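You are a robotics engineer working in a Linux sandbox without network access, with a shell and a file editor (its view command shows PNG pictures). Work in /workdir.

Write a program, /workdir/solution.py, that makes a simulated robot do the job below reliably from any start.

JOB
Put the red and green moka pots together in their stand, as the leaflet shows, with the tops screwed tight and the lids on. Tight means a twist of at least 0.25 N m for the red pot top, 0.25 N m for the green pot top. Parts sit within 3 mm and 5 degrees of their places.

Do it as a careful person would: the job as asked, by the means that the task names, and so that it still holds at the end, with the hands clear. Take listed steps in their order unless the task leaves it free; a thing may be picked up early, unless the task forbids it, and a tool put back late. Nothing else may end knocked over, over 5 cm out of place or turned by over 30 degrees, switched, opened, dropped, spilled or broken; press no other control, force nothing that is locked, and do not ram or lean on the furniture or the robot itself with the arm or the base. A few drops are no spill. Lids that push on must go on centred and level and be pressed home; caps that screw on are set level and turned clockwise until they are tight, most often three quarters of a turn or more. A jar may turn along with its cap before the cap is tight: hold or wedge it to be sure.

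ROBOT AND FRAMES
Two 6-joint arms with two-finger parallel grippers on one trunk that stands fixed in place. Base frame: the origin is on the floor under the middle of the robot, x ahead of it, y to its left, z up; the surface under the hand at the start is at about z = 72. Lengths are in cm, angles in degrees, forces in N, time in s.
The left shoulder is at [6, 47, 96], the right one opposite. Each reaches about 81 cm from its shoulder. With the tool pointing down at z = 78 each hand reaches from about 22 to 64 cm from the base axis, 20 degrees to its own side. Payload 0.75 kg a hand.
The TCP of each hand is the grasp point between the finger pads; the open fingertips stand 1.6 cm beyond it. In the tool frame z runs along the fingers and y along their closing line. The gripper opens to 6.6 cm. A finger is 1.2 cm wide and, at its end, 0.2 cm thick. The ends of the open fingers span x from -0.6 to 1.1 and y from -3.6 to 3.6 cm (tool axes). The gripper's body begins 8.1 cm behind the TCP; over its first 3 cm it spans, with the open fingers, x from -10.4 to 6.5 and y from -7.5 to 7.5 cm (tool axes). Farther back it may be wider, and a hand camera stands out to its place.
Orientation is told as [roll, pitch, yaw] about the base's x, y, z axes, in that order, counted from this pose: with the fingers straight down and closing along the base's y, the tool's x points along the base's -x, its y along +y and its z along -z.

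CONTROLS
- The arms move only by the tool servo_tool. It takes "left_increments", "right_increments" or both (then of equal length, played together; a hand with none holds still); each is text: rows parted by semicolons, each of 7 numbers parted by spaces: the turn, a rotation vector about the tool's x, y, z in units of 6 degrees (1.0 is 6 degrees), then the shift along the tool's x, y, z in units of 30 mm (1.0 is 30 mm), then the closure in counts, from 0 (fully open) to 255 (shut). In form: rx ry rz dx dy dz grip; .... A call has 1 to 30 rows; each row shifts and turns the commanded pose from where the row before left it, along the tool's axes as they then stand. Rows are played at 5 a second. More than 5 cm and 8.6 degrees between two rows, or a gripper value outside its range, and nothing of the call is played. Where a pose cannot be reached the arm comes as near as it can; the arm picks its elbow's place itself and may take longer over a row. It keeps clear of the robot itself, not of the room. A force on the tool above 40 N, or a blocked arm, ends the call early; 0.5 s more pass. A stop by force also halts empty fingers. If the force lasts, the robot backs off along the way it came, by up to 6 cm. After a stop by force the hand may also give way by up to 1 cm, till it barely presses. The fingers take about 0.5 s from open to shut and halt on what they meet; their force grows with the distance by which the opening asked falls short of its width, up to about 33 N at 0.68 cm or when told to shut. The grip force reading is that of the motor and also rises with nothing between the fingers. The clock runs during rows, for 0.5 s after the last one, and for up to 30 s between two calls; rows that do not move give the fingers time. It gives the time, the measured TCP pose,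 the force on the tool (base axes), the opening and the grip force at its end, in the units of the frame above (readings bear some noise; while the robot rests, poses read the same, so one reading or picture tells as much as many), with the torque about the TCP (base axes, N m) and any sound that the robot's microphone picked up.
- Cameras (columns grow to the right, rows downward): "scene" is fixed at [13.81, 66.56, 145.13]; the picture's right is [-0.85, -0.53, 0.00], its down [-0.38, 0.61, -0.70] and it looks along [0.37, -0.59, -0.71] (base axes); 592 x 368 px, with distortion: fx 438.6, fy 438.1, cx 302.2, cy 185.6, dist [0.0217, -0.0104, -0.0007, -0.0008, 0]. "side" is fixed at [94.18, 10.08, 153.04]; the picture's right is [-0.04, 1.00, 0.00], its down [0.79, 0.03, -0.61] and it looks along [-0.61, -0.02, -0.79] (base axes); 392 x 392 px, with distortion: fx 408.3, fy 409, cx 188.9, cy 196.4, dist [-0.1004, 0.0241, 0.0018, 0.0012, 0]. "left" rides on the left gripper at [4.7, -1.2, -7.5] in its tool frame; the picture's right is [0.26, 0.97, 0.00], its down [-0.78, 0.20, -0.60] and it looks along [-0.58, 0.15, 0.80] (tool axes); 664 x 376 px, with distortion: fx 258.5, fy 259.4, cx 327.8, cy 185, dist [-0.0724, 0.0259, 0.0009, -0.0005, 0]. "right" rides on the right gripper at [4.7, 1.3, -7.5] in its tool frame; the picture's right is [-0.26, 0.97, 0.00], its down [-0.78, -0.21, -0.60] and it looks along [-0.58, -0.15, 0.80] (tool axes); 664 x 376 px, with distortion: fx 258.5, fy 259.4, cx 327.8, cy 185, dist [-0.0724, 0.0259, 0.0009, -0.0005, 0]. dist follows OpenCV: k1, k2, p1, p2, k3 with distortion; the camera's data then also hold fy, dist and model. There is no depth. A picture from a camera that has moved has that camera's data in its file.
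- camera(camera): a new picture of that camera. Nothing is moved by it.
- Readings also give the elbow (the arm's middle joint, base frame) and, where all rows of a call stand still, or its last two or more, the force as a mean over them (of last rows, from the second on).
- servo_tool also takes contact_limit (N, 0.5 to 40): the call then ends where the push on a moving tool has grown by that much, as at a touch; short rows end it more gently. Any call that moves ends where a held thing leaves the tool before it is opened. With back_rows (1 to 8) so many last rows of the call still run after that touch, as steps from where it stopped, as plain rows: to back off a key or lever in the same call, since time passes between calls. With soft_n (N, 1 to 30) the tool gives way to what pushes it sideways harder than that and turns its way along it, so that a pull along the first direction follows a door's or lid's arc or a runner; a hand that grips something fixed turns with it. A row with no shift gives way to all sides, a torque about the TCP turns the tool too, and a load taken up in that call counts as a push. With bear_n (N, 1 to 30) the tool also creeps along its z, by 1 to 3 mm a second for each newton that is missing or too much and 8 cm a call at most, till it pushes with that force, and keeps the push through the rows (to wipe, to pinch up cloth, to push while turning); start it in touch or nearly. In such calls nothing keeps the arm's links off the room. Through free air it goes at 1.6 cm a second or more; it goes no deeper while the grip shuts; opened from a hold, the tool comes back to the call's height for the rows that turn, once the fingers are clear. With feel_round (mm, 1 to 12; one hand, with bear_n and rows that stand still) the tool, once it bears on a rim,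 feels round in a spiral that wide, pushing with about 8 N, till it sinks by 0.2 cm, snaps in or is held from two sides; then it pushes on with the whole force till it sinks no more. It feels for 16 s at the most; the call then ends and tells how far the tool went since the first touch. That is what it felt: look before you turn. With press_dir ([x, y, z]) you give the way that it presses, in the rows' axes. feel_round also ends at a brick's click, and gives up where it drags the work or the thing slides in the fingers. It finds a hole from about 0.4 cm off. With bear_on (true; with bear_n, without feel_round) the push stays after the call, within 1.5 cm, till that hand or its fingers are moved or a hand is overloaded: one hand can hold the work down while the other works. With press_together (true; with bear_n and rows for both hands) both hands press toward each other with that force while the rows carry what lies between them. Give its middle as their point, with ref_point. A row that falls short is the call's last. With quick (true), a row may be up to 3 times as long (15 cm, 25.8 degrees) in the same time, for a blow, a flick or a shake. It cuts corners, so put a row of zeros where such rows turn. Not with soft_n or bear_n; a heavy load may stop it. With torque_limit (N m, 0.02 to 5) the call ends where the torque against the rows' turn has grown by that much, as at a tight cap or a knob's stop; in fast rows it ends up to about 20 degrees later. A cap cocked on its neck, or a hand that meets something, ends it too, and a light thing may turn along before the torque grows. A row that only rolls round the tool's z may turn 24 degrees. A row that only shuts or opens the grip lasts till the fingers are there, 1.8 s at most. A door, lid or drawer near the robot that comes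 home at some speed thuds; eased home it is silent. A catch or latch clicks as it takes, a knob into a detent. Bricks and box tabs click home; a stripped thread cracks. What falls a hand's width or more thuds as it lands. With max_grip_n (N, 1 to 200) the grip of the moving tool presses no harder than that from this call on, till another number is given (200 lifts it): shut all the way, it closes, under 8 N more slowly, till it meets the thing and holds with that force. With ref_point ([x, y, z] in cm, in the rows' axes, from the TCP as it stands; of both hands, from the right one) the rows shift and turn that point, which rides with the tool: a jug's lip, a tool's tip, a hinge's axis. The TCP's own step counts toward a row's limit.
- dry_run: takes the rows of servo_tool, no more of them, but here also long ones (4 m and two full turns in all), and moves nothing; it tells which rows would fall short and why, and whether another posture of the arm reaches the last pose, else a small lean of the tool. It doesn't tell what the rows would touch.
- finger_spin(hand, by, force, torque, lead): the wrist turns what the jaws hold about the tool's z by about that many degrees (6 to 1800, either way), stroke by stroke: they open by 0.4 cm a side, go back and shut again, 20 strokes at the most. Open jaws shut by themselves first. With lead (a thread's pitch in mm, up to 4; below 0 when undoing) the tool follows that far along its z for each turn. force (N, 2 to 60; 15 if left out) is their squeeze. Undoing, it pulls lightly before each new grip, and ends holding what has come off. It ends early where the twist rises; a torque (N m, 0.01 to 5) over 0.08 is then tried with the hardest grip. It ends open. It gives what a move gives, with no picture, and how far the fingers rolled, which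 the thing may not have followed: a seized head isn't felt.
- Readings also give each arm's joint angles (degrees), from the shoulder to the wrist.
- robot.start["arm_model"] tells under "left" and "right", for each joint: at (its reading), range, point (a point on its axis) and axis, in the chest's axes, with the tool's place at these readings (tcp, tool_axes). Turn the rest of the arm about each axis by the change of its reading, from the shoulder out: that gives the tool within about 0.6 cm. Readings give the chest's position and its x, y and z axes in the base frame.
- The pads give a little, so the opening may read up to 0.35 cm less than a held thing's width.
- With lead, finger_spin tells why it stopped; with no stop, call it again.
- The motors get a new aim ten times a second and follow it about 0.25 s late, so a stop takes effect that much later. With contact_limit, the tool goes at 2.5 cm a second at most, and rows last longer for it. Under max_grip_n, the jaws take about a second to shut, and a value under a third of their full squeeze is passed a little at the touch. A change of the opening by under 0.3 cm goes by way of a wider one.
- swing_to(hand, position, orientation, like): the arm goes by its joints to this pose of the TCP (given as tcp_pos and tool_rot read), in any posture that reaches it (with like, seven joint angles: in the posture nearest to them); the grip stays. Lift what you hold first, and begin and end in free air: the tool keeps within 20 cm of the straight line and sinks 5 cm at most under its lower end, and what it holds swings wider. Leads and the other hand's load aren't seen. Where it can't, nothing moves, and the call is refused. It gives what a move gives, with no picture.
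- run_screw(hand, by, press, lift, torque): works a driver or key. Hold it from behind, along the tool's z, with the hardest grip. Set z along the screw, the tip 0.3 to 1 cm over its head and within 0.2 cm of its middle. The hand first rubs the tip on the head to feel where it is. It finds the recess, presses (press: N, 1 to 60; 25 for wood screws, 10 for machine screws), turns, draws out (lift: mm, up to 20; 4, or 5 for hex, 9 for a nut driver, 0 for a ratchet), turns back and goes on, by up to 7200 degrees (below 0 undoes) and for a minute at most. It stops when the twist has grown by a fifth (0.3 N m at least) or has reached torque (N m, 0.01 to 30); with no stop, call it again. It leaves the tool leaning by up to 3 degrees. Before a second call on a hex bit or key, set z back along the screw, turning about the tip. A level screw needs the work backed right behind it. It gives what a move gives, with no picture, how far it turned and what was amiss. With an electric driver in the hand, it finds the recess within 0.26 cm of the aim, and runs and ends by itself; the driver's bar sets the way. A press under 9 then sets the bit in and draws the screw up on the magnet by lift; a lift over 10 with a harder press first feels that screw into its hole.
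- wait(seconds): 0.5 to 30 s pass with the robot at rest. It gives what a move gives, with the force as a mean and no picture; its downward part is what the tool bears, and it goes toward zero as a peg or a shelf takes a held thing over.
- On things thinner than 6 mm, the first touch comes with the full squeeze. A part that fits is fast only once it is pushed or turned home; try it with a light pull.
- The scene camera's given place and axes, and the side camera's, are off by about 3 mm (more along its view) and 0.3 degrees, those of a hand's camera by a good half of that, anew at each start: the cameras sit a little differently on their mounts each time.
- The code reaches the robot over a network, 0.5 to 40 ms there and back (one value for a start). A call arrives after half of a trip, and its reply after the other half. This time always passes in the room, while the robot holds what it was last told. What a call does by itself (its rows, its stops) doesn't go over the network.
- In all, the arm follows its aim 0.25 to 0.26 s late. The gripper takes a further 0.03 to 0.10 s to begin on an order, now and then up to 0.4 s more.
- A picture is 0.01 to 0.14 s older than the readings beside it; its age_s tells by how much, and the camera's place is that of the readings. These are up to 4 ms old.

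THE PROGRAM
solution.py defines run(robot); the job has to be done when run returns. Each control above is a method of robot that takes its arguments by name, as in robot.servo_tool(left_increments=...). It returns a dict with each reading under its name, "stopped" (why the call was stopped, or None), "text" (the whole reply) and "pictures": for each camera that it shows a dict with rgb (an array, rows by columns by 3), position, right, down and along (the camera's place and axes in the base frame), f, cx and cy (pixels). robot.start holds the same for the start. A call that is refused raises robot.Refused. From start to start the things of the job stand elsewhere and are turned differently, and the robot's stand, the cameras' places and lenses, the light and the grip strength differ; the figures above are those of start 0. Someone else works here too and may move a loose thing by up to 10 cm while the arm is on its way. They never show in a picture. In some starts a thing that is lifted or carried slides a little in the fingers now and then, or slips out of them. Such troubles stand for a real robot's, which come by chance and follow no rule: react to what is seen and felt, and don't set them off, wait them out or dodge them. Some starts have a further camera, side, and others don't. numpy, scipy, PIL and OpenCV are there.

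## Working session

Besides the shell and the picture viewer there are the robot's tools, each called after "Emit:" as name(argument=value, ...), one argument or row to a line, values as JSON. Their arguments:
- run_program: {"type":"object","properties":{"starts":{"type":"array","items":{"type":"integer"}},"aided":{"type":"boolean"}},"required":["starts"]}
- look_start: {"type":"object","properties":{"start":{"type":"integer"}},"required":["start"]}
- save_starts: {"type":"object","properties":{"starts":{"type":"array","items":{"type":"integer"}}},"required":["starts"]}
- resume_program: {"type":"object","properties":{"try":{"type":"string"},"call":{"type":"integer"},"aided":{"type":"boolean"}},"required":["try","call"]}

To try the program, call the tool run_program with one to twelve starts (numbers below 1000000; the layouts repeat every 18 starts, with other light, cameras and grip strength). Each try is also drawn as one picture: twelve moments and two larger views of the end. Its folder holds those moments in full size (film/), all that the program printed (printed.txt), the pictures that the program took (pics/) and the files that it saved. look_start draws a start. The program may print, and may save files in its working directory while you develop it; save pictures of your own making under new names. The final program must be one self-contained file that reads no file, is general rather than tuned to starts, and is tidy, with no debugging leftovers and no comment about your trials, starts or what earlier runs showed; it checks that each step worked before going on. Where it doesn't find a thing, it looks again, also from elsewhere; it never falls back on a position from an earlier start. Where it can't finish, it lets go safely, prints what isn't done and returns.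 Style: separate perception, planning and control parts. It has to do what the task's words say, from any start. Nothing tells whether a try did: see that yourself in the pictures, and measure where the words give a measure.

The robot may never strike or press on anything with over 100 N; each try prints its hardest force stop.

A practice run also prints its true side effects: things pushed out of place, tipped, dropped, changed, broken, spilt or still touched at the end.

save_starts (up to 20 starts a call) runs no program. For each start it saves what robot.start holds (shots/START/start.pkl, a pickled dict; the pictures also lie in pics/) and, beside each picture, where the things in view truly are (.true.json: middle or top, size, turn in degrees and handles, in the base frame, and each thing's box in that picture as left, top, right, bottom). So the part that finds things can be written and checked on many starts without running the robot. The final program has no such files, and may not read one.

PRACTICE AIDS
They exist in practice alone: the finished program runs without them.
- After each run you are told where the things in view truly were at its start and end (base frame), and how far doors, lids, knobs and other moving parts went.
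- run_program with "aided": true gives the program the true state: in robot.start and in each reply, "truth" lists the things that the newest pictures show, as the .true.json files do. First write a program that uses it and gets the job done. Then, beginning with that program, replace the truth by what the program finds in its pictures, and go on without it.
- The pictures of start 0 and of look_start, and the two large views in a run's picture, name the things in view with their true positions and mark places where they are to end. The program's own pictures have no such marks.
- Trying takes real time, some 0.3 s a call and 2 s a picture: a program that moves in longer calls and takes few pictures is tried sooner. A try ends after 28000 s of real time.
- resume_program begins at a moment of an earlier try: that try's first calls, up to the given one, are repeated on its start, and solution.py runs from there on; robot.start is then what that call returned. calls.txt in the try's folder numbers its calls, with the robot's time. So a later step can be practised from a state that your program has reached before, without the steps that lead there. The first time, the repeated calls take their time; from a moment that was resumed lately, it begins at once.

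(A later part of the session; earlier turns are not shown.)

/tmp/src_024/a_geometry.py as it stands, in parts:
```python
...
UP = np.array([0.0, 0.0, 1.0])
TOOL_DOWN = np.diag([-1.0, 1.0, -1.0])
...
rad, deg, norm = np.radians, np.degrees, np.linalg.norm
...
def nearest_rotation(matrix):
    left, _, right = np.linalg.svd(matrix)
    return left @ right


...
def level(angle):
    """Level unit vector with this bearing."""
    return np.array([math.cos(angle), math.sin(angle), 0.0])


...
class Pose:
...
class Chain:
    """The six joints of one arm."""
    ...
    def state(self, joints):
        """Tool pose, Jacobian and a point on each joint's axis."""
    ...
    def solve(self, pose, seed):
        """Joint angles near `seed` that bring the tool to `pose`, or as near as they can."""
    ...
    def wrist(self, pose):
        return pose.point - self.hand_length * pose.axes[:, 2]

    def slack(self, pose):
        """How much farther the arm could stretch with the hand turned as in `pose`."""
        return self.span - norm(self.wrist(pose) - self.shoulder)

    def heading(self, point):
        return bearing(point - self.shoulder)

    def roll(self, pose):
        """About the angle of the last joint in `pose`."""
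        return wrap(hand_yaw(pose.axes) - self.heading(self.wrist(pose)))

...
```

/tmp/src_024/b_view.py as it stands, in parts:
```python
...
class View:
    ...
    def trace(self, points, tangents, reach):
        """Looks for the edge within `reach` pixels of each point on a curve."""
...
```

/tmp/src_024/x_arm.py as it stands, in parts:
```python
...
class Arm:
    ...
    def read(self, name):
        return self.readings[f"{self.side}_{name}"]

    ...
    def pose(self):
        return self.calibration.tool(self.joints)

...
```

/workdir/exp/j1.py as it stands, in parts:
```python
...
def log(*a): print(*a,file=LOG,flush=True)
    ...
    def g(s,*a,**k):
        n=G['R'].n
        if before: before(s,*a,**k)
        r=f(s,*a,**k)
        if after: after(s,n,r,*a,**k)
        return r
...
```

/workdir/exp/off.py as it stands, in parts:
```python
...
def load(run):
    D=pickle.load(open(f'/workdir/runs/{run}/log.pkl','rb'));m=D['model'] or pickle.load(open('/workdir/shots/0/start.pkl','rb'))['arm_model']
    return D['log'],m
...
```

```bash
cd /workdir; cat src/c_calib.py | head -80; tail -60 runs/027_start58/trace.txt | cut -c1-220 | head -50; cat exp/sub.py
```

```text
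# ======================================================================================
# Perception: where the hands truly are
# ======================================================================================

EDGE_WEIGHT = 0.5  # of a point on an edge, whose errors are shared with its neighbours


class Calibration:
    """What an arm's readings are off by: its joints' zeros and its camera's seat."""

    SPREAD = np.r_[rad([1.0, 1.0, 1.0, 3.0, 3.0, 3.0]), [0.17] * 3, rad([0.17] * 3)]

    def __init__(self, chain):
        self.chain, self.values = chain, np.zeros(12)

    @property
    def offsets(self):
        return self.values[:6]

    def tool(self, joints):
        return self.chain.pose(joints + self.offsets)

    def place(self, view):
        """Sets the view's camera pose. Returns how that pose changes with the values."""
        tool, jacobian, _ = self.chain.state(view.joints + self.offsets)
        view.tool = tool
        view.camera = Pose(tool.to_world(view.mount.point + self.values[6:9]),
                           tool.axes @ turn(self.values[9:]) @ view.mount.axes)
        jacobian[:3] += np.cross(jacobian[3:].T, view.camera.point - tool.point).T
        return np.hstack([jacobian, np.kron(np.eye(2), tool.axes)])


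def find_features(view):
    """Undistorted places and descriptors of the distinct spots in a view."""
    grey = (np.sqrt(cv2.cvtColor(view.rgb, cv2.COLOR_RGB2GRAY) / 255) * 255).astype(np.uint8)
    mask = cv2.erode(view.free.astype(np.uint8), np.ones((9, 9), np.uint8))
    sift = cv2.SIFT_create(nfeatures=1500, contrastThreshold=0.015, enable_precise_upscale=True)
    spots, descriptors = sift.detectAndCompute(grey, mask)
    if len(spots) < 2:
        return np.zeros((2, 2)), np.zeros((2, 128), np.float32)
    return view.undistort([spot.pt for spot in spots]), np.sqrt(descriptors / descriptors.sum(1, keepdims=True))


def match_features(first, second):
    """Index pairs of the spots that two views share."""
    likeness = first[1] @ second[1].T
    ours, theirs = np.arange(len(likeness)), likeness.argmax(1)
    best, mutual = likeness[ours, theirs], likeness.argmax(0)[theirs] == ours
    likeness[ours, theirs] = 0
    pairs = np.c_[ours, theirs][mutual & (1 - best < 0.5 * (1 - likeness.max(1)))]
    if len(pairs) < 12:
        return []
    _, agree = cv2.findEssentialMat(first[0][pairs[:, 0]], second[0][pairs[:, 1]], np.eye(3),
                                    cv2.RANSAC, 0.999, 0.004)
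    return pairs[agree.ravel() > 0] if agree is not None and agree.sum() >= 12 else []


def find_tracks(views):
    """Spots seen in three or more views: for each sighting its spot, its view and its place."""
    features = [find_features(view) for view in views]
    owner = np.concatenate([[i] * len(places) for i, (places, _) in enumerate(features)])
    first = np.searchsorted(owner, np.arange(len(views)))
    links = np.array([(first[i] + ours, first[j] + theirs) for i in range(len(views)) for j in range(i)
                      for ours, theirs in match_features(features[i], features[j])]).reshape(-1, 2)
    graph = sparse.coo_matrix((np.ones(len(links)), links.T), (len(owner),) * 2)
    count, spot = csgraph.connected_components(graph, directed=False)
    sightings = np.bincount(spot)
    distinct_views = np.bincount(np.unique(np.c_[spot, owner], axis=0)[:, 0], minlength=count)
    keep = ((sightings >= 3) & (sightings == distinct_views))[spot]
    places = np.vstack([places for places, _ in features])
    return np.unique(spot[keep], return_inverse=True)[1], owner[keep], places[keep]


def calibrate(views, calibrations):
    """Fits the arms' calibrations so that the views agree on the spots that they share.

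    Returns how firmly that fixes the calibrations' values, as an information matrix.
    """
    sides = list(calibrations)
    prior = np.tile(1 / Calibration.SPREAD ** 2, len(sides))
388 servo_tool left rows 1 {} p [40.22, 6.09, 83.44] rot [-3.0, 1.7, 144.3] F [3.4, -1.7, -4.9] M [-0.08, 0.04, -0.01] w 6.53 0.0 []
389 servo_tool left rows 1 {} p [40.24, 5.91, 84.0] rot [-2.7, 2.1, 143.8] F [-0.6, 0.6, -6.3] M [-0.11, -0.2, -0.04] w 6.53 0.0 []
390 servo_tool left rows 1 {} p [40.27, 5.91, 84.51] rot [-2.6, 2.2, 143.9] F [0.2, 1.3, -5.5] M [-0.14, -0.18, 0.0] w 6.53 0.0 []
391 servo_tool left rows 1 {} p [40.4, 5.9, 85.1] rot [-3.0, 2.1, 144.2] F [1.1, 0.8, -5.0] M [-0.17, -0.04, 0.01] w 6.53 0.0 []
392 servo_tool left rows 1 {} p [40.37, 5.88, 85.53] rot [-2.9, 2.1, 144.3] F [0.5, -0.2, -5.0] M [-0.1, -0.2, -0.01] w 6.53 0.0 []
393 servo_tool left rows 1 {} p [40.34, 5.92, 85.95] rot [-2.9, 2.1, 144.3] F [-0.9, 0.0, -6.2] M [-0.14, -0.17, -0.03] w 6.53 0.1 []
394 servo_tool left rows 1 {} p [40.34, 5.9, 86.61] rot [-3.0, 1.9, 144.1] F [-0.1, 0.3, -5.4] M [-0.13, -0.16, 0.0] w 6.53 0.1 []
395 servo_tool left rows 1 {} p [40.34, 5.91, 87.12] rot [-2.9, 2.0, 144.1] F [3.9, -4.2, -3.8] M [-0.12, -0.16, 0.01] w 6.53 0.0 []
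396 servo_tool left rows 30 {} p [40.51, 5.95, 89.5] rot [2.6, -3.2, -24.2] F [7.4, -9.1, -0.8] M [0.09, 0.1, 0.0] w 6.53 0.1 []
397 servo_tool left rows 6 {} p [40.47, 5.98, 89.51] rot [1.3, -3.9, -3.5] F [2.0, -1.7, -3.1] M [-0.17, -0.13, -0.02] w 6.53 0.0 []
399 servo_tool left rows 4 {} p [40.44, 5.63, 87.99] rot [0.6, -3.8, -1.7] F [1.7, -2.5, 4.3] M [0.16, 0.11, 0.01] w 6.53 0.1 []
400 servo_tool left rows 1 {} p [40.34, 5.76, 87.61] rot [0.7, -3.6, -1.6] F [2.4, -3.3, 1.3] M [0.14, 0.15, 0.01] w 6.53 0.1 []
401 servo_tool left rows 1 {} p [40.29, 5.8, 87.29] rot [0.7, -3.7, -1.6] F [2.8, -3.0, 3.0] M [0.13, 0.17, -0.01] w 6.53 0.1 []
402 servo_tool left rows 1 {} p [40.27, 5.82, 87.12] rot [0.7, -3.7, -1.9] F [2.0, -2.0, 3.7] M [0.15, 0.08, 0.0] w 6.53 0.2 []
403 servo_tool left rows 1 {} p [40.25, 5.84, 86.82] rot [0.6, -3.7, -2.0] F [1.3, -2.7, 3.9] M [0.2, 0.08, -0.02] w 6.53 0.0 []
404 servo_tool left rows 1 {} p [40.26, 5.8, 86.47] rot [0.6, -3.7, -2.0] F [1.5, -2.7, 4.0] M [0.17, 0.09, 0.04] w 6.53 0.2 []
405 servo_tool left rows 1 {} p [40.29, 5.78, 86.09] rot [0.6, -3.7, -2.1] F [1.6, -2.4, 4.2] M [0.15, 0.11, 0.06] w 6.53 0.1 []
406 servo_tool left rows 1 {} p [40.24, 5.84, 85.61] rot [0.6, -3.7, -2.1] F [1.7, -1.4, 3.6] M [0.15, 0.12, 0.0] w 6.53 0.0 []
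407 servo_tool left rows 1 {} p [40.28, 5.88, 85.09] rot [0.8, -3.5, -2.1] F [-2.0, 1.4, 2.7] M [0.2, 0.08, -0.01] w 6.53 0.0 []
408 servo_tool left rows 1 {} p [40.37, 5.84, 84.8] rot [0.8, -3.5, -2.1] F [-1.7, -0.1, 3.1] M [0.15, 0.13, 0.0] w 6.53 0.1 []
409 servo_tool left rows 1 {} p [40.37, 5.84, 84.5] rot [0.6, -3.6, -2.0] F [1.4, -1.3, 4.4] M [0.18, 0.09, 0.02] w 6.53 0.1 []
410 servo_tool left rows 1 {} p [40.4, 5.79, 84.14] rot [0.7, -3.6, -2.0] F [1.4, -2.3, 2.7] M [0.19, 0.17, 0.0] w 6.53 0.1 []
411 servo_tool left rows 1 {} p [40.33, 5.9, 83.61] rot [0.6, -3.6, -1.9] F [2.2, -2.4, 4.2] M [0.15, 0.1, -0.04] w 6.53 0.1 []
412 servo_tool left rows 1 {} p [40.29, 5.93, 83.23] rot [0.7, -3.5, -1.9] F [0.1, 0.3, 2.7] M [0.18, 0.08, -0.01] w 6.53 0.0 []
413 servo_tool left rows 1 {} p [40.31, 5.89, 82.93] rot [0.7, -3.5, -2.1] F [1.2, 0.5, 4.6] M [0.18, 0.08, 0.04] w 6.53 0.0 []
414 servo_tool left rows 1 {} p [40.31, 5.89, 82.81] rot [0.8, -3.4, -2.1] F [-0.2, -0.6, 2.9] M [0.2, 0.11, 0.02] w 6.53 0.1 []
415 servo_tool left rows 1 {'max_grip_n': 200} p [40.26, 5.88, 82.76] rot [0.8, -3.4, -2.2] F [-5.4, 8.8, 2.1] M [-0.1, -0.12, 0.01] w 5.04 21.7 []
417 servo_tool left rows 1 {} p [40.23, 5.74, 82.53] rot [0.6, -3.4, -1.9] F [6.3, -6.4, 20.6] M [0.36, 0.3, 0.08] w 5.02 21.8 []
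418 servo_tool left rows 28 {'torque_limit': 0.12} p [40.28, 5.72, 82.55] rot [1.1, -3.6, -7.8] F [-0.9, 2.6, -1.1] M [0.0, 0.09, -0.08] w 4.99 21.2 ['stopped in row 3 (left hand): the torque grew by the amount asked; th
420 servo_tool left rows 1 {} p [40.29, 5.73, 82.53] rot [1.0, -3.6, -7.7] F [-0.6, 0.6, 12.6] M [0.08, -0.01, 0.02] w 4.99 21.3 []
421 servo_tool left rows 1 {} p [40.29, 5.73, 82.51] rot [1.0, -3.5, -7.7] F [-5.1, 4.9, 20.5] M [-0.02, -0.14, -0.03] w 4.99 21.2 []
422 servo_tool left rows 1 {} p [40.29, 5.73, 82.5] rot [1.0, -3.5, -7.8] F [2.3, -4.2, 33.3] M [0.32, 0.4, 0.15] w 4.99 21.6 []
423 servo_tool left rows 4 {} p [40.27, 5.74, 82.49] rot [1.0, -3.5, -7.8] F [2.8, -3.3, 35.4] M [0.28, 0.35, 0.12] w 4.99 21.0 []
424 servo_tool left rows 3 {} p [40.27, 5.75, 82.49] rot [1.0, -3.5, -7.8] F [1.8, -3.7, 36.0] M [0.28, 0.27, 0.12] w 4.99 21.2 []
425 servo_tool left rows 4 {} p [40.25, 5.76, 82.48] rot [1.3, -3.3, -13.8] F [-2.1, 2.1, 33.9] M [0.08, -0.11, 0.19] w 4.99 21.5 []
427 servo_tool left rows 4 {} p [40.22, 5.77, 82.47] rot [1.8, -3.0, -20.2] F [0.9, -2.2, 36.0] M [0.12, 0.31, 0.27] w 4.99 21.4 []
429 servo_tool left rows 4 {} p [40.21, 5.79, 82.46] rot [2.1, -2.7, -27.3] F [-6.1, 6.4, 32.6] M [0.1, -0.15, 0.37] w 4.99 21.9 []
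431 servo_tool left rows 4 {} p [40.19, 5.75, 82.45] rot [2.3, -2.4, -33.7] F [4.6, -6.8, 38.9] M [0.59, 0.33, 0.5] w 4.99 21.1 []
433 servo_tool left rows 4 {} p [40.2, 5.75, 82.51] rot [2.8, -2.2, -40.6] F [0.4, 0.0, 0.0] M [0.15, 0.16, 0.04] w 4.99 22.4 []
435 servo_tool left rows 4 {} p [40.17, 5.73, 82.52] rot [2.9, -1.8, -47.4] F [6.8, -7.6, 4.5] M [0.36, 0.24, 0.12] w 4.99 21.4 []
437 servo_tool left rows 4 {} p [40.15, 5.74, 82.52] rot [3.1, -1.4, -54.2] F [1.2, -2.7, -0.7] M [0.07, 0.0, 0.11] w 4.99 21.5 []
439 servo_tool left rows 3 {} p [40.55, 6.09, 82.53] rot [3.5, -1.4, -54.6] F [-0.4, -5.6, 1.3] M [-0.08, 0.41, 0.05] w 4.99 21.6 []
440 servo_tool left rows 4 {} p [40.56, 6.07, 82.54] rot [3.6, -1.0, -61.4] F [-4.3, 0.8, -0.2] M [-0.31, 0.16, 0.11] w 4.99 21.4 []
442 servo_tool left rows 4 {} p [40.58, 6.1, 82.53] rot [3.7, -0.5, -68.7] F [-5.0, -1.1, 0.3] M [-0.12, 0.21, 0.05] w 4.99 21.7 []
444 servo_tool left rows 4 {} p [40.62, 6.13, 82.54] rot [3.8, -0.1, -75.3] F [-0.5, -4.0, 0.2] M [0.0, 0.24, 0.07] w 4.99 21.5 []
446 servo_tool left rows 4 {} p [40.56, 6.2, 82.56] rot [3.5, 0.5, -82.4] F [-7.2, 2.7, -2.0] M [-0.39, 0.07, 0.11] w 4.99 21.8 []
448 servo_tool left rows 3 {} p [40.91, 6.46, 82.58] rot [4.0, 0.7, -82.4] F [-3.6, -6.9, 1.7] M [-0.26, 0.56, 0.11] w 4.99 21.4 []
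449 servo_tool left rows 4 {} p [40.94, 6.5, 82.59] rot [4.0, 1.2, -88.9] F [0.0, -10.7, 3.8] M [-0.02, 0.69, 0.2] w 4.99 21.7 []
451 servo_tool left rows 4 {} p [41.04, 6.59, 82.58] rot [3.9, 1.9, -96.4] F [-6.0, -4.0, 0.8] M [-0.11, 0.32, 0.09] w 4.99 21.2 []
453 servo_tool left rows 4 {} p [41.02, 6.63, 82.6] rot [3.6, 2.4, -103.1] F [-3.7, -4.9, 3.4] M [-0.09, 0.51, 0.15] w 4.99 21.5 []
import os
os.chdir('/workdir')
def sub(f,a,b,n=1):
    s=open(f).read(); assert s.count(a)>=1,(f,a); open(f,'w').write(s.replace(a,b) if n==0 else s.replace(a,b,n))
def between(f,a,b,new):
    s=open(f).read(); i=s.index(a); j=s.index(b,i) if b else len(s); open(f,'w').write(s[:i]+new+s[j:])
```

```bash
cd /workdir; cat > exp/tq.py <<'EOF'
import sys,re,pickle,glob,ast
exec(open('/workdir/src/a_geometry.py').read())
np.set_printoptions(precision=2,suppress=True,linewidth=200)
def rows(run):
    out=[]
    for l in open(f'/workdir/runs/{run}/trace.txt'):
        m=re.match(r'(\d+) (\w+) (\w+) rows (\d+) (\{.*?\}) p (\[.*?\]) rot (\[.*?\]) F (\[.*?\]) M (\[.*?\]) w (\S+) (\S+) (.*)',l)
        if m: g=m.groups();out.append(dict(n=int(g[0]),side=g[2],rows=int(g[3]),opt=g[4],p=np.array(eval(g[5])),rot=eval(g[6]),F=np.array(eval(g[7])),M=np.array(eval(g[8])),w=float(g[9]),gf=float(g[10]),txt=g[11]))
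    return out
def chains(run):
    L=pickle.load(open(f'/workdir/runs/{run}/log.pkl','rb'));rd=L['log'][0]['read']
    chest=Pose(np.array(rd['chest position']),nearest_rotation(np.array(rd['chest axes']).T))
    return {s:Chain(L['model'][s],chest) for s in ('left','right')}
def torques(run,sel=lambda r:True):
    C=chains(run);R=[r for r in rows(run) if sel(r)]
    for r in R:
        c=C[r['side']];P=Pose(r['p'],Rotation.from_euler('xyz',r['rot'],degrees=True).as_matrix()@TOOL_DOWN)
        seed=c.home.copy();seed[0]=c.heading(P.point) if 0 else seed[0];seed[5]=np.clip(c.roll(P),-2.9,2.9)
        q=c.solve(P,seed);J=c.state(q)[1];r['q']=q;r['J']=J;r['tau']=J.T@np.r_[r['F'],r['M']*100]/100
        h=level(c.heading(P.point));r['Fr']=r['F']@h;r['Ft']=r['F']@np.cross(UP,h)
    return R
if __name__=='__main__':
    for run in sys.argv[1:]:
        print(run)
        for r in torques(run,lambda r:r['F'][2]>11 and r['gf']>15):
            print(r['n'],r['rows'],'z %.2f Fr %5.1f Ft %5.1f Fz %5.1f'%(r['p'][2],r['Fr'],r['Ft'],r['F'][2]),'tau',r['tau'],'push',r['tau'][1:3]/r['J'][2,1:3]*100,'lever',r['J'][2,1:3])
EOF
python3 exp/tq.py 027_start54 027_start55 027_start57
```

```text
027_start54
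352 1 z 85.13 Fr  11.1 Ft  -0.8 Fz  11.7 tau [-0.42 -8.06 -6.68  0.06 -2.49 -0.02] push [13.24 19.42] lever [-60.84 -34.42]
390 1 z 83.21 Fr   6.2 Ft  -0.4 Fz  14.8 tau [ 0.29 -8.91 -5.84  0.11 -1.07 -0.07] push [15.74 19.64] lever [-56.57 -29.72]
391 30 z 83.01 Fr  -7.4 Ft  -0.9 Fz  12.3 tau [ 0.46 -6.39 -2.    0.29  1.01  0.07] push [11.31  6.75] lever [-56.45 -29.56]
392 7 z 82.94 Fr  10.4 Ft   0.9 Fz  16.8 tau [ -0.57 -10.73  -7.73   0.05  -2.06   0.07] push [19.03 26.22] lever [-56.39 -29.49]
433 1 z 83.10 Fr   2.3 Ft   0.5 Fz  16.2 tau [-0.24 -9.61 -5.65 -0.09 -0.78 -0.05] push [17.06 19.  ] lever [-56.34 -29.74]
434 30 z 82.77 Fr   3.3 Ft  -1.1 Fz  13.9 tau [ 0.57 -8.2  -4.97  0.34 -0.68  0.03] push [14.55 16.8 ] lever [-56.35 -29.57]
465 1 z 82.73 Fr   2.4 Ft  -0.1 Fz  18.0 tau [  0.07 -10.75  -6.25   0.03  -0.84  -0.01] push [19.06 21.22] lever [-56.42 -29.45]
468 1 z 82.76 Fr   7.5 Ft   0.4 Fz  13.2 tau [-0.19 -8.25 -5.77  0.06 -1.37 -0.  ] push [14.63 19.62] lever [-56.39 -29.42]
469 1 z 82.70 Fr   7.0 Ft  -0.5 Fz  26.0 tau [  0.25 -15.52  -9.53   0.25  -1.45   0.03] push [27.52 32.34] lever [-56.4  -29.46]
470 1 z 82.68 Fr   0.5 Ft  -0.5 Fz  29.2 tau [  0.32 -16.67  -8.87   0.28  -0.37  -0.03] push [29.56 30.12] lever [-56.41 -29.46]
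471 4 z 82.68 Fr   0.8 Ft   0.2 Fz  27.8 tau [ -0.12 -15.92  -8.54   0.16  -0.42  -0.02] push [28.22 29.01] lever [-56.4  -29.45]
472 3 z 82.68 Fr   0.3 Ft   0.4 Fz  28.9 tau [ -0.25 -16.51  -8.76   0.12  -0.37   0.03] push [29.27 29.76] lever [-56.4  -29.45]
473 4 z 82.68 Fr  -1.2 Ft  -0.4 Fz  27.9 tau [  0.05 -15.79  -8.09   0.35  -0.11   0.2 ] push [27.99 27.46] lever [-56.4  -29.46]
475 4 z 82.68 Fr -13.9 Ft  -0.4 Fz  23.5 tau [  0.   -11.95  -3.61   0.24   2.1    0.21] push [21.2  12.26] lever [-56.39 -29.45]
477 4 z 82.68 Fr   6.2 Ft   0.2 Fz  29.6 tau [ -0.3  -17.44 -10.37   0.33  -1.31   0.2 ] push [30.92 35.2 ] lever [-56.4  -29.46]
479 4 z 82.68 Fr   0.6 Ft   0.8 Fz  28.5 tau [ -0.65 -16.38  -8.78   0.24  -0.48   0.21] push [29.03 29.83] lever [-56.42 -29.45]
481 4 z 82.68 Fr -13.7 Ft  -0.0 Fz  24.2 tau [ -0.21 -12.34  -3.83   0.38   2.12   0.21] push [21.86 13.  ] lever [-56.43 -29.45]
483 4 z 82.68 Fr -10.3 Ft  -0.8 Fz  25.0 tau [  0.21 -13.14  -4.91   0.47   1.54   0.24] push [23.26 16.64] lever [-56.46 -29.48]
485 4 z 82.67 Fr   8.2 Ft   0.8 Fz  30.2 tau [ -0.69 -17.93 -10.96   0.29  -1.58   0.26] push [31.74 37.16] lever [-56.49 -29.5 ]
487 3 z 82.67 Fr  19.7 Ft   1.0 Fz  34.0 tau [ -0.61 -22.18 -15.84   0.22  -4.46   0.06] push [39.28 53.71] lever [-56.47 -29.49]
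488 4 z 82.69 Fr   4.4 Ft  -0.1 Fz  28.4 tau [ -0.24 -17.28 -10.24   0.39  -1.68   0.28] push [30.62 34.79] lever [-56.42 -29.44]
490 4 z 82.69 Fr   4.9 Ft  -0.2 Fz  29.6 tau [ -0.17 -18.01 -10.74   0.4   -1.78   0.25] push [31.95 36.51] lever [-56.38 -29.41]
027_start55
385 1 z 83.20 Fr  -7.6 Ft   0.6 Fz  11.4 tau [-0.33 -5.66 -1.5  -0.07  1.37  0.  ] push [9.95 5.1 ] lever [-56.88 -29.39]
386 1 z 83.03 Fr  10.0 Ft   0.1 Fz  16.0 tau [ -0.08 -10.2   -7.15   0.05  -1.82   0.04] push [17.94 24.35] lever [-56.86 -29.35]
387 30 z 82.81 Fr  -1.3 Ft  -0.1 Fz  15.8 tau [-0.04 -9.03 -4.5   0.11  0.03  0.1 ] push [15.91 15.41] lever [-56.74 -29.23]
388 6 z 82.77 Fr  -7.1 Ft   0.5 Fz  15.6 tau [-0.37 -8.27 -3.03 -0.03  1.07  0.08] push [14.58 10.39] lever [-56.7  -29.17]
425 1 z 82.80 Fr   5.3 Ft   1.6 Fz  15.0 tau [-0.93 -8.94 -5.54 -0.32 -0.8   0.02] push [15.76 18.92] lever [-56.71 -29.28]
426 30 z 82.58 Fr   7.2 Ft  -0.8 Fz  15.5 tau [ 0.43 -9.66 -6.33 -0.01 -1.32  0.05] push [17.   21.66] lever [-56.81 -29.22]
459 1 z 82.58 Fr   4.9 Ft   0.1 Fz  15.5 tau [-0.14 -9.3  -5.67  0.07 -0.81  0.06] push [16.38 19.42] lever [-56.79 -29.17]
463 1 z 82.52 Fr   7.3 Ft  -0.7 Fz  23.7 tau [  0.34 -14.48  -8.88   0.13  -1.47   0.05] push [25.47 30.42] lever [-56.84 -29.2 ]
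464 1 z 82.52 Fr   0.5 Ft  -0.6 Fz  30.7 tau [  0.33 -18.14  -9.73   0.07  -0.72   0.04] push [31.92 33.3 ] lever [-56.84 -29.23]
465 4 z 82.53 Fr   1.3 Ft  -1.0 Fz  30.0 tau [  0.58 -17.83  -9.72   0.09  -0.86   0.01] push [31.37 33.26] lever [-56.84 -29.23]
466 3 z 82.53 Fr   1.0 Ft  -1.4 Fz  30.1 tau [  0.8  -17.86  -9.69   0.13  -0.82   0.01] push [31.42 33.14] lever [-56.83 -29.23]
467 4 z 82.52 Fr  11.6 Ft  -0.3 Fz  33.5 tau [  0.02 -20.78 -13.07   0.04  -2.5    0.18] push [36.58 44.73] lever [-56.82 -29.23]
469 4 z 82.49 Fr  11.2 Ft  -0.4 Fz  33.9 tau [ -0.03 -20.95 -13.06   0.16  -2.4    0.26] push [36.87 44.71] lever [-56.83 -29.21]
471 4 z 82.52 Fr  -5.0 Ft  -0.3 Fz  30.2 tau [ -0.09 -16.95  -7.96   0.22   0.54   0.25] push [29.83 27.22] lever [-56.83 -29.23]
473 4 z 82.51 Fr   8.2 Ft   0.7 Fz  32.2 tau [ -0.69 -19.66 -11.85  -0.03  -1.89   0.26] push [34.6  40.56] lever [-56.82 -29.21]
475 4 z 82.51 Fr   7.4 Ft  -0.1 Fz  32.8 tau [ -0.39 -19.83 -11.76   0.04  -1.67   0.42] push [34.91 40.25] lever [-56.82 -29.22]
477 4 z 82.50 Fr   8.1 Ft  -0.5 Fz  33.3 tau [ -0.13 -20.2  -12.08   0.14  -1.8    0.39] push [35.55 41.35] lever [-56.81 -29.22]
479 4 z 82.50 Fr  -0.6 Ft   0.2 Fz  30.5 tau [ -0.5  -17.57  -9.08   0.13  -0.2    0.38] push [30.93 31.06] lever [-56.81 -29.23]
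481 3 z 82.50 Fr   0.1 Ft  -5.0 Fz  31.3 tau [  2.68 -18.12  -9.49   1.42  -0.34   0.15] push [31.9 32.5] lever [-56.79 -29.21]
482 4 z 82.49 Fr  -7.4 Ft  -5.8 Fz  30.5 tau [  2.93 -16.79  -7.4    1.65   1.02   0.35] push [29.57 25.36] lever [-56.78 -29.18]
484 4 z 82.49 Fr  -9.8 Ft  -5.7 Fz  28.4 tau [  2.73 -15.3   -6.17   1.71   1.48   0.48] push [26.97 21.17] lever [-56.74 -29.14]
486 4 z 82.49 Fr   0.7 Ft  -5.6 Fz  31.1 tau [  2.73 -17.83  -9.33   1.66  -0.19   0.45] push [31.41 32.04] lever [-56.75 -29.14]
488 4 z 82.49 Fr -13.3 Ft  -4.6 Fz  27.4 tau [  2.27 -14.27  -4.95   1.49   2.17   0.34] push [25.15 17.  ] lever [-56.73 -29.12]
490 3 z 82.47 Fr   5.2 Ft -11.5 Fz  33.0 tau [  6.25 -19.47 -11.03   3.3   -1.04   0.25] push [34.31 37.88] lever [-56.77 -29.12]
027_start57
374 1 z 83.19 Fr   7.3 Ft  -0.1 Fz  17.6 tau [  0.17 -10.06  -6.98   0.09  -1.26  -0.12] push [18.97 24.81] lever [-53.   -28.14]
375 30 z 82.93 Fr   7.3 Ft   0.9 Fz  18.4 tau [ -0.47 -10.55  -7.26  -0.09  -1.33   0.03] push [19.93 25.93] lever [-52.92 -27.99]
376 12 z 82.86 Fr   6.3 Ft   1.5 Fz  15.3 tau [-0.81 -8.87 -6.16 -0.13 -1.21  0.02] push [16.76 22.04] lever [-52.94 -27.96]
411 1 z 83.21 Fr   4.8 Ft  -0.2 Fz  15.1 tau [ 0.11 -8.31 -5.42  0.23 -0.67  0.01] push [15.7  19.31] lever [-52.9 -28.1]
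412 28 z 82.70 Fr  -0.3 Ft  -0.5 Fz  11.3 tau [ 0.13 -6.29 -3.41  0.08 -0.31  0.12] push [11.9  12.24] lever [-52.83 -27.88]
447 1 z 82.71 Fr   8.2 Ft  -0.2 Fz  17.5 tau [  0.13 -10.12  -7.23   0.22  -1.43  -0.01] push [19.19 25.95] lever [-52.74 -27.86]
451 1 z 82.67 Fr   5.4 Ft  -0.5 Fz  25.0 tau [  0.27 -13.72  -8.44   0.27  -0.88   0.  ] push [26.01 30.31] lever [-52.77 -27.85]
452 1 z 82.67 Fr   6.4 Ft  -0.6 Fz  28.1 tau [  0.37 -15.74  -9.88   0.17  -1.33  -0.04] push [29.83 35.46] lever [-52.78 -27.86]
453 4 z 82.67 Fr   6.4 Ft  -0.5 Fz  30.2 tau [  0.34 -16.85 -10.46   0.16  -1.33  -0.08] push [31.93 37.55] lever [-52.78 -27.86]
454 3 z 82.67 Fr   4.9 Ft  -0.6 Fz  29.5 tau [  0.35 -16.28  -9.8    0.19  -1.04  -0.04] push [30.86 35.17] lever [-52.76 -27.85]
455 4 z 82.67 Fr  -3.0 Ft  -0.9 Fz  28.1 tau [  0.36 -14.76  -7.23   0.12   0.25   0.07] push [27.98 25.96] lever [-52.77 -27.87]
457 4 z 82.66 Fr  -5.4 Ft  -1.7 Fz  26.0 tau [  0.72 -13.51  -6.07   0.24   0.56   0.14] push [25.61 21.79] lever [-52.75 -27.84]
459 4 z 82.67 Fr -11.9 Ft  -1.9 Fz  24.4 tau [  0.84 -11.89  -3.69   0.26   1.78   0.13] push [22.54 13.26] lever [-52.73 -27.8 ]
461 4 z 82.65 Fr   9.2 Ft   0.6 Fz  35.1 tau [ -0.66 -19.64 -12.51   0.24  -1.75   0.37] push [37.23 44.98] lever [-52.77 -27.82]
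463 4 z 82.64 Fr   9.0 Ft   0.6 Fz  32.6 tau [ -0.59 -18.56 -12.03   0.13  -1.98   0.25] push [35.18 43.21] lever [-52.76 -27.84]
465 4 z 82.63 Fr  -0.4 Ft   0.1 Fz  29.3 tau [ -0.38 -15.6   -8.23   0.27  -0.14   0.3 ] push [29.57 29.54] lever [-52.76 -27.85]
467 4 z 82.64 Fr  -8.5 Ft   0.4 Fz  27.4 tau [ -0.52 -14.01  -5.68  -0.01   0.98   0.25] push [26.55 20.41] lever [-52.77 -27.85]
469 3 z 82.62 Fr   7.3 Ft   0.1 Fz  31.9 tau [ -0.17 -18.74 -12.08   0.29  -2.39   0.07] push [35.51 43.39] lever [-52.76 -27.85]
470 4 z 82.64 Fr   0.8 Ft  -0.0 Fz  27.8 tau [ -0.14 -16.01  -9.22   0.09  -1.4    0.06] push [30.38 33.2 ] lever [-52.71 -27.78]
472 4 z 82.64 Fr   9.5 Ft   1.9 Fz  31.8 tau [ -1.33 -18.78 -12.55  -0.08  -2.66   0.25] push [35.64 45.19] lever [-52.69 -27.76]
474 4 z 82.64 Fr  17.4 Ft   1.1 Fz  33.3 tau [ -0.95 -20.6  -15.41   0.22  -4.22   0.29] push [39.09 55.43] lever [-52.7  -27.79]
```

```bash
cd /workdir; cat > exp/tq2.py <<'EOF'
import sys;sys.path.insert(0,'/workdir/exp')
from tq import *
D=[]
for run in ['024_start36','024_start52','024_start38','024_start39','026_start40','026_start41']+['027_start%d'%i for i in range(54,63)]:
    try: R=torques(run,lambda r:'max_grip_n' in r['opt'])
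    except Exception as e: print(run,e);continue
    C=chains(run)
    for r in R:
        c=C[r['side']];P=c.pose(r['q']);D.append((c.slack(P),deg(P.tilt),r['Fr'],r['F'][2],r['Ft'],(c.wrist(P)-c.shoulder)[2]))
D=np.array(D);print(len(D))
for lo,hi in ((0,2),(2,3),(3,4.5),(4.5,7),(7,10),(10,30)):
    d=D[(D[:,0]>=lo)&(D[:,0]<hi)]
    if len(d)<5: continue
    k=np.polyfit(d[:,2],d[:,3],1);print(lo,hi,len(d),'slope',k,'sd Fr %.1f Fz %.1f res %.1f'%(d[:,2].std(),d[:,3].std(),(d[:,3]-np.polyval(k,d[:,2])).std()),'wrist z %.1f'%d[:,5].mean())
EOF
python3 exp/tq2.py; grep -n "gasket" runs/024_start38/log.txt | head -20
```

```text
300
2 3 16 slope [0.1  3.39] sd Fr 6.1 Fz 1.7 res 1.6 wrist z 0.4
3 4.5 80 slope [0.12 2.66] sd Fr 9.1 Fz 2.7 res 2.4 wrist z 5.0
4.5 7 49 slope [0.15 2.81] sd Fr 8.0 Fz 2.8 res 2.5 wrist z 4.4
7 10 41 slope [0.09 2.39] sd Fr 5.7 Fz 2.6 res 2.6 wrist z 4.6
10 30 110 slope [0.12 3.47] sd Fr 4.1 Fz 2.8 res 2.7 wrist z 4.0
85:pick large gasket left lean 18 yaw -38->-57 cost 3.2 spot None
86:  [42 #276] step/pick large gasket [37.31 22.2  73.18] d [0.   0.03 0.05] tilt [ 0.2 -0. ] sup 0.82 seen 1.00  | true [36.6 21.9 73.2] off [ 0.71  0.3  -0.02] t0 y-100.0
90:  [43 #284] measure_hold/measure_hold large gasket [37.31 22.22 73.23] d [-0.    0.01  0.05] tilt [-0.3 -0.5] sup 0.70 seen 0.85  | true [36.6 21.9 73.2] off [0.71 0.32 0.03] t0 y-100.0
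94:  [44 #290] measure_hold/measure_hold large gasket [ 37.82 -10.37  82.49] d [0.04 0.03 0.02] tilt [-0.6 -1. ] sup 0.61 seen 0.85  | true [ 36.9 -10.7  82.3] off [0.92 0.33 0.19] t0 y-119.0
100:!! SETBACK 1 the large gasket didn't go in | lost None
102:  [45 #316] measure_hold/measure_hold large gasket [ 37.72 -10.68  82.49] d [ 0.2  -0.34  0.14] tilt [ 0.9 -0.9] sup 0.32 seen 0.85 NONE | true [ 36.7 -10.8  83.4] off [ 1.02  0.12 -0.91] t1 y-113.0
104:  [46 #318] measure_hold/measure_hold large gasket [47.48 -2.08 82.37] d [ 0.28 -0.25  0.16] tilt [-0.5 -2.2] sup 0.35 seen 0.86 NONE | true [46.4 -2.4 83.4] off [ 1.08  0.32 -1.03] t1 y-113.0
106:!! SETBACK 2 the large gasket isn't in the hand as it was | lost large gasket
107:  [47 #320] measure_hold/measure_hold large gasket [51.24  0.59 77.82] d [ 0.42 -0.45  0.12] tilt [-0.9  0.2] sup 0.27 seen 0.90 NONE | true [50.   0.6 79.1] off [ 1.24 -0.01 -1.28] t1 y-121.0
113:  [48 #389] put_aside/let_go large gasket [50.72  1.16 73.28] d [ 0.28 -0.18  0.09] tilt [ 0.2 -0.3] sup 0.19 seen 1.00 NONE | true [50.   0.3 79.1] off [ 0.72  0.86 -5.82] t0 y-124.0
114:!! SETBACK 3 the large gasket didn't stay where it was put | lost large gasket
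```

```bash
cd /workdir; sed -n 85,112p runs/024_start38/log.txt | cut -c1-250; awk '$1>=291 && $1<=316' runs/024_start38/trace.txt | cut -c1-170
```

```text
pick large gasket left lean 18 yaw -38->-57 cost 3.2 spot None
  [42 #276] step/pick large gasket [37.31 22.2  73.18] d [0.   0.03 0.05] tilt [ 0.2 -0. ] sup 0.82 seen 1.00  | true [36.6 21.9 73.2] off [ 0.71  0.3  -0.02] t0 y-100.0
  settle True 0 [-0.13 -0.   -1.69] [ 0.04  0.01 -0.1 ]
  sink left -0.07 5 [ 0.15 -0.13] p [36.93 22.52 75.04] F [-3.9, 4.1, 4.6] M [0.11, 0.2, 0.0] w 6.62 0.0
  grip (0.0, 12) p [37.05 22.44 75.07] F [-2.9, 3.4, 4.7] M [0.06, -0.19, 0.01] w 5.27 9.9 
  [43 #284] measure_hold/measure_hold large gasket [37.31 22.22 73.23] d [-0.    0.01  0.05] tilt [-0.3 -0.5] sup 0.70 seen 0.85  | true [36.6 21.9 73.2] off [0.71 0.32 0.03] t0 y-100.0
    grasp [ 0.24 -0.02  1.85] [-17.7  -0.7]
  rise 4 [ 0.11 -0.12  1.17] 
== step at call 288 t 332 real 364
  [44 #290] measure_hold/measure_hold large gasket [ 37.82 -10.37  82.49] d [0.04 0.03 0.02] tilt [-0.6 -1. ] sup 0.61 seen 0.85  | true [ 36.9 -10.7  82.3] off [0.92 0.33 0.19] t0 y-119.0
    grasp [0.24 0.03 1.83] [-17.6  -1. ]
  [44 #290] line_up/measure_base large funnel [40.23 -6.43 75.8 ] d [0.01 0.04 0.17] tilt [-0.1  0.1] sup 0.68 seen 0.81  | true [39.3 -6.7 75.7] off [0.93 0.27 0.1 ] t0 y138.0
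  settle True 2 [ 0.   -0.03 -1.03] [-0.38 -0.44 -0.1 ]
  sink left -0.25 15 [ 0.09 -0.06] p [39.95 -6.09 81.5 ] F [-2.3, 4.7, 6.7] M [0.0, -0.04, -0.08] w 5.26 10.7
  rise 6 [-0.1   0.04  0.86] 
!! SETBACK 1 the large gasket didn't go in | lost None
== step at call 314 t 356 real 410
  [45 #316] measure_hold/measure_hold large gasket [ 37.72 -10.68  82.49] d [ 0.2  -0.34  0.14] tilt [ 0.9 -0.9] sup 0.32 seen 0.85 NONE | true [ 36.7 -10.8  83.4] off [ 1.02  0.12 -0.91] t1 y-113.0
    grasp [0.24 0.03 1.83] [-17.6  -1. ]
  [46 #318] measure_hold/measure_hold large gasket [47.48 -2.08 82.37] d [ 0.28 -0.25  0.16] tilt [-0.5 -2.2] sup 0.35 seen 0.86 NONE | true [46.4 -2.4 83.4] off [ 1.08  0.32 -1.03] t1 y-113.0
    grasp [0.24 0.03 1.83] [-17.6  -1. ]
!! SETBACK 2 the large gasket isn't in the hand as it was | lost large gasket
  [47 #320] measure_hold/measure_hold large gasket [51.24  0.59 77.82] d [ 0.42 -0.45  0.12] tilt [-0.9  0.2] sup 0.27 seen 0.90 NONE | true [50.   0.6 79.1] off [ 1.24 -0.01 -1.28] t1 y-121.0
    grasp [0.24 0.03 1.83] [-17.6  -1. ]
  settle False 10 [-0.09 -0.19 -4.23] [-0.29 -0.2   0.01]
  sink left 0.66 48 [-0.1   0.07] p [50.3   1.65 75.  ] F [-12.5, 3.0, 31.3] M [0.6, -0.81, 0.19] w 5.81 11.5
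  grip (6.6,) p [50.54  1.63 75.19] F [-14.6, 11.7, 3.5] M [-0.18, -0.2, 0.07] w 6.6 0.0 
  rise 6 [0.02 0.11 1.19] 
291 servo_tool left rows 7 {} p [39.85, -5.77, 83.9] rot [-5.3, -15.4, -50.9] F [0.4, -1.1, 3.3] M [0.2, 0.2, 0.01] w 5.27 9.9 []
292 servo_tool left rows 1 {} p [39.8, -5.66, 83.49] rot [-5.4, -15.3, -50.6] F [3.6, -4.2, 2.0] M [0.3, 0.12, -0.06] w 5.27 9.7 []
293 servo_tool left rows 1 {} p [39.61, -5.76, 83.47] rot [-6.0, -15.2, -50.3] F [-3.1, 5.4, 1.3] M [-0.15, -0.15, 0.01] w 5.27 9.9 []
294 servo_tool left rows 1 {} p [39.67, -5.81, 83.45] rot [-5.9, -15.4, -50.4] F [0.4, -1.3, 3.4] M [0.18, 0.21, 0.02] w 5.27 10.3 []
295 servo_tool left rows 1 {} p [39.69, -5.76, 83.21] rot [-5.9, -15.5, -50.4] F [2.1, -2.4, 3.4] M [0.21, 0.21, -0.06] w 5.27 10.4 []
296 servo_tool left rows 1 {} p [39.68, -5.76, 83.03] rot [-5.9, -15.6, -50.4] F [1.2, -1.8, 3.5] M [0.23, 0.22, -0.02] w 5.27 10.4 []
297 servo_tool left rows 1 {} p [39.67, -5.73, 82.77] rot [-5.8, -15.6, -50.3] F [2.1, -3.1, 3.6] M [0.21, 0.22, -0.02] w 5.27 10.0 []
298 servo_tool left rows 1 {} p [39.68, -5.75, 82.69] rot [-5.8, -15.7, -50.3] F [2.0, -2.7, 6.9] M [0.31, 0.15, -0.02] w 5.27 10.4 []
299 servo_tool left rows 1 {} p [39.73, -5.81, 82.7] rot [-5.8, -15.9, -50.3] F [1.0, -0.9, 7.0] M [0.27, 0.16, 0.02] w 5.27 10.5 []
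300 servo_tool left rows 1 {} p [39.72, -5.81, 82.65] rot [-5.8, -15.9, -50.3] F [-0.2, 0.5, 7.0] M [-0.1, -0.08, -0.01] w 5.27 9.4 []
301 servo_tool left rows 1 {} p [39.69, -5.82, 82.63] rot [-5.8, -15.9, -50.3] F [2.5, -4.0, 7.0] M [0.19, 0.03, -0.04] w 5.27 10.4 []
302 servo_tool left rows 1 {} p [39.72, -5.85, 82.56] rot [-5.8, -16.0, -50.3] F [3.5, -5.1, 8.7] M [0.19, 0.16, -0.04] w 5.27 9.4 []
303 servo_tool left rows 1 {} p [39.71, -5.82, 82.42] rot [-5.8, -16.1, -50.3] F [0.8, 1.3, 8.4] M [-0.06, -0.22, -0.04] w 5.28 9.9 []
304 servo_tool left rows 1 {} p [39.67, -5.79, 82.42] rot [-5.9, -16.0, -50.3] F [7.1, -8.7, 9.0] M [0.21, -0.03, -0.03] w 5.23 9.8 []
305 servo_tool left rows 1 {} p [39.65, -5.8, 82.34] rot [-5.9, -16.0, -50.4] F [5.0, -7.7, 8.6] M [0.25, 0.04, -0.12] w 5.23 9.9 []
306 servo_tool left rows 1 {} p [39.67, -5.81, 82.25] rot [-5.9, -16.1, -50.4] F [5.1, -6.0, 10.1] M [0.22, 0.03, -0.1] w 5.23 10.1 []
307 servo_tool left rows 1 {} p [39.66, -5.8, 82.2] rot [-5.8, -15.9, -50.3] F [-7.2, 12.6, 8.7] M [-0.27, -0.25, 0.03] w 5.24 9.9 []
308 servo_tool left rows 1 {} p [39.54, -5.71, 81.58] rot [-5.5, -15.4, -50.5] F [-2.3, 4.7, 6.7] M [0.0, -0.04, -0.08] w 5.26 10.7 []
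309 servo_tool left rows 1 {} p [39.53, -5.67, 81.39] rot [-5.6, -15.3, -50.4] F [-0.1, 1.0, -1.8] M [-0.19, -0.28, -0.09] w 5.25 9.8 []
310 servo_tool left rows 1 {} p [39.42, -5.52, 81.42] rot [-5.7, -14.7, -50.1] F [2.8, -2.9, -4.1] M [-0.08, -0.11, -0.01] w 5.25 9.8 []
311 servo_tool left rows 1 {} p [39.32, -5.47, 81.43] rot [-5.7, -14.4, -50.4] F [0.1, 0.5, -5.3] M [-0.16, -0.19, 0.03] w 5.25 9.7 []
312 servo_tool left rows 1 {} p [39.38, -5.61, 81.79] rot [-5.6, -14.7, -50.4] F [11.0, -12.9, -3.7] M [0.27, 0.24, -0.05] w 5.25 9.7 []
313 servo_tool left rows 1 {} p [39.35, -5.57, 81.86] rot [-5.6, -14.6, -50.4] F [4.5, -5.4, -7.2] M [-0.22, -0.15, -0.01] w 5.25 10.1 []
314 servo_tool left rows 1 {} p [39.42, -5.67, 82.45] rot [-5.5, -15.1, -50.9] F [3.9, -3.8, -6.9] M [-0.17, -0.05, 0.03] w 5.25 9.9 []
315 servo_tool left rows 8 {} p [36.86, -9.66, 84.22] rot [-5.1, -14.8, -51.3] F [-11.2, 18.8, -1.9] M [-0.26, -0.12, 0.02] w 5.25 9.7 []
```

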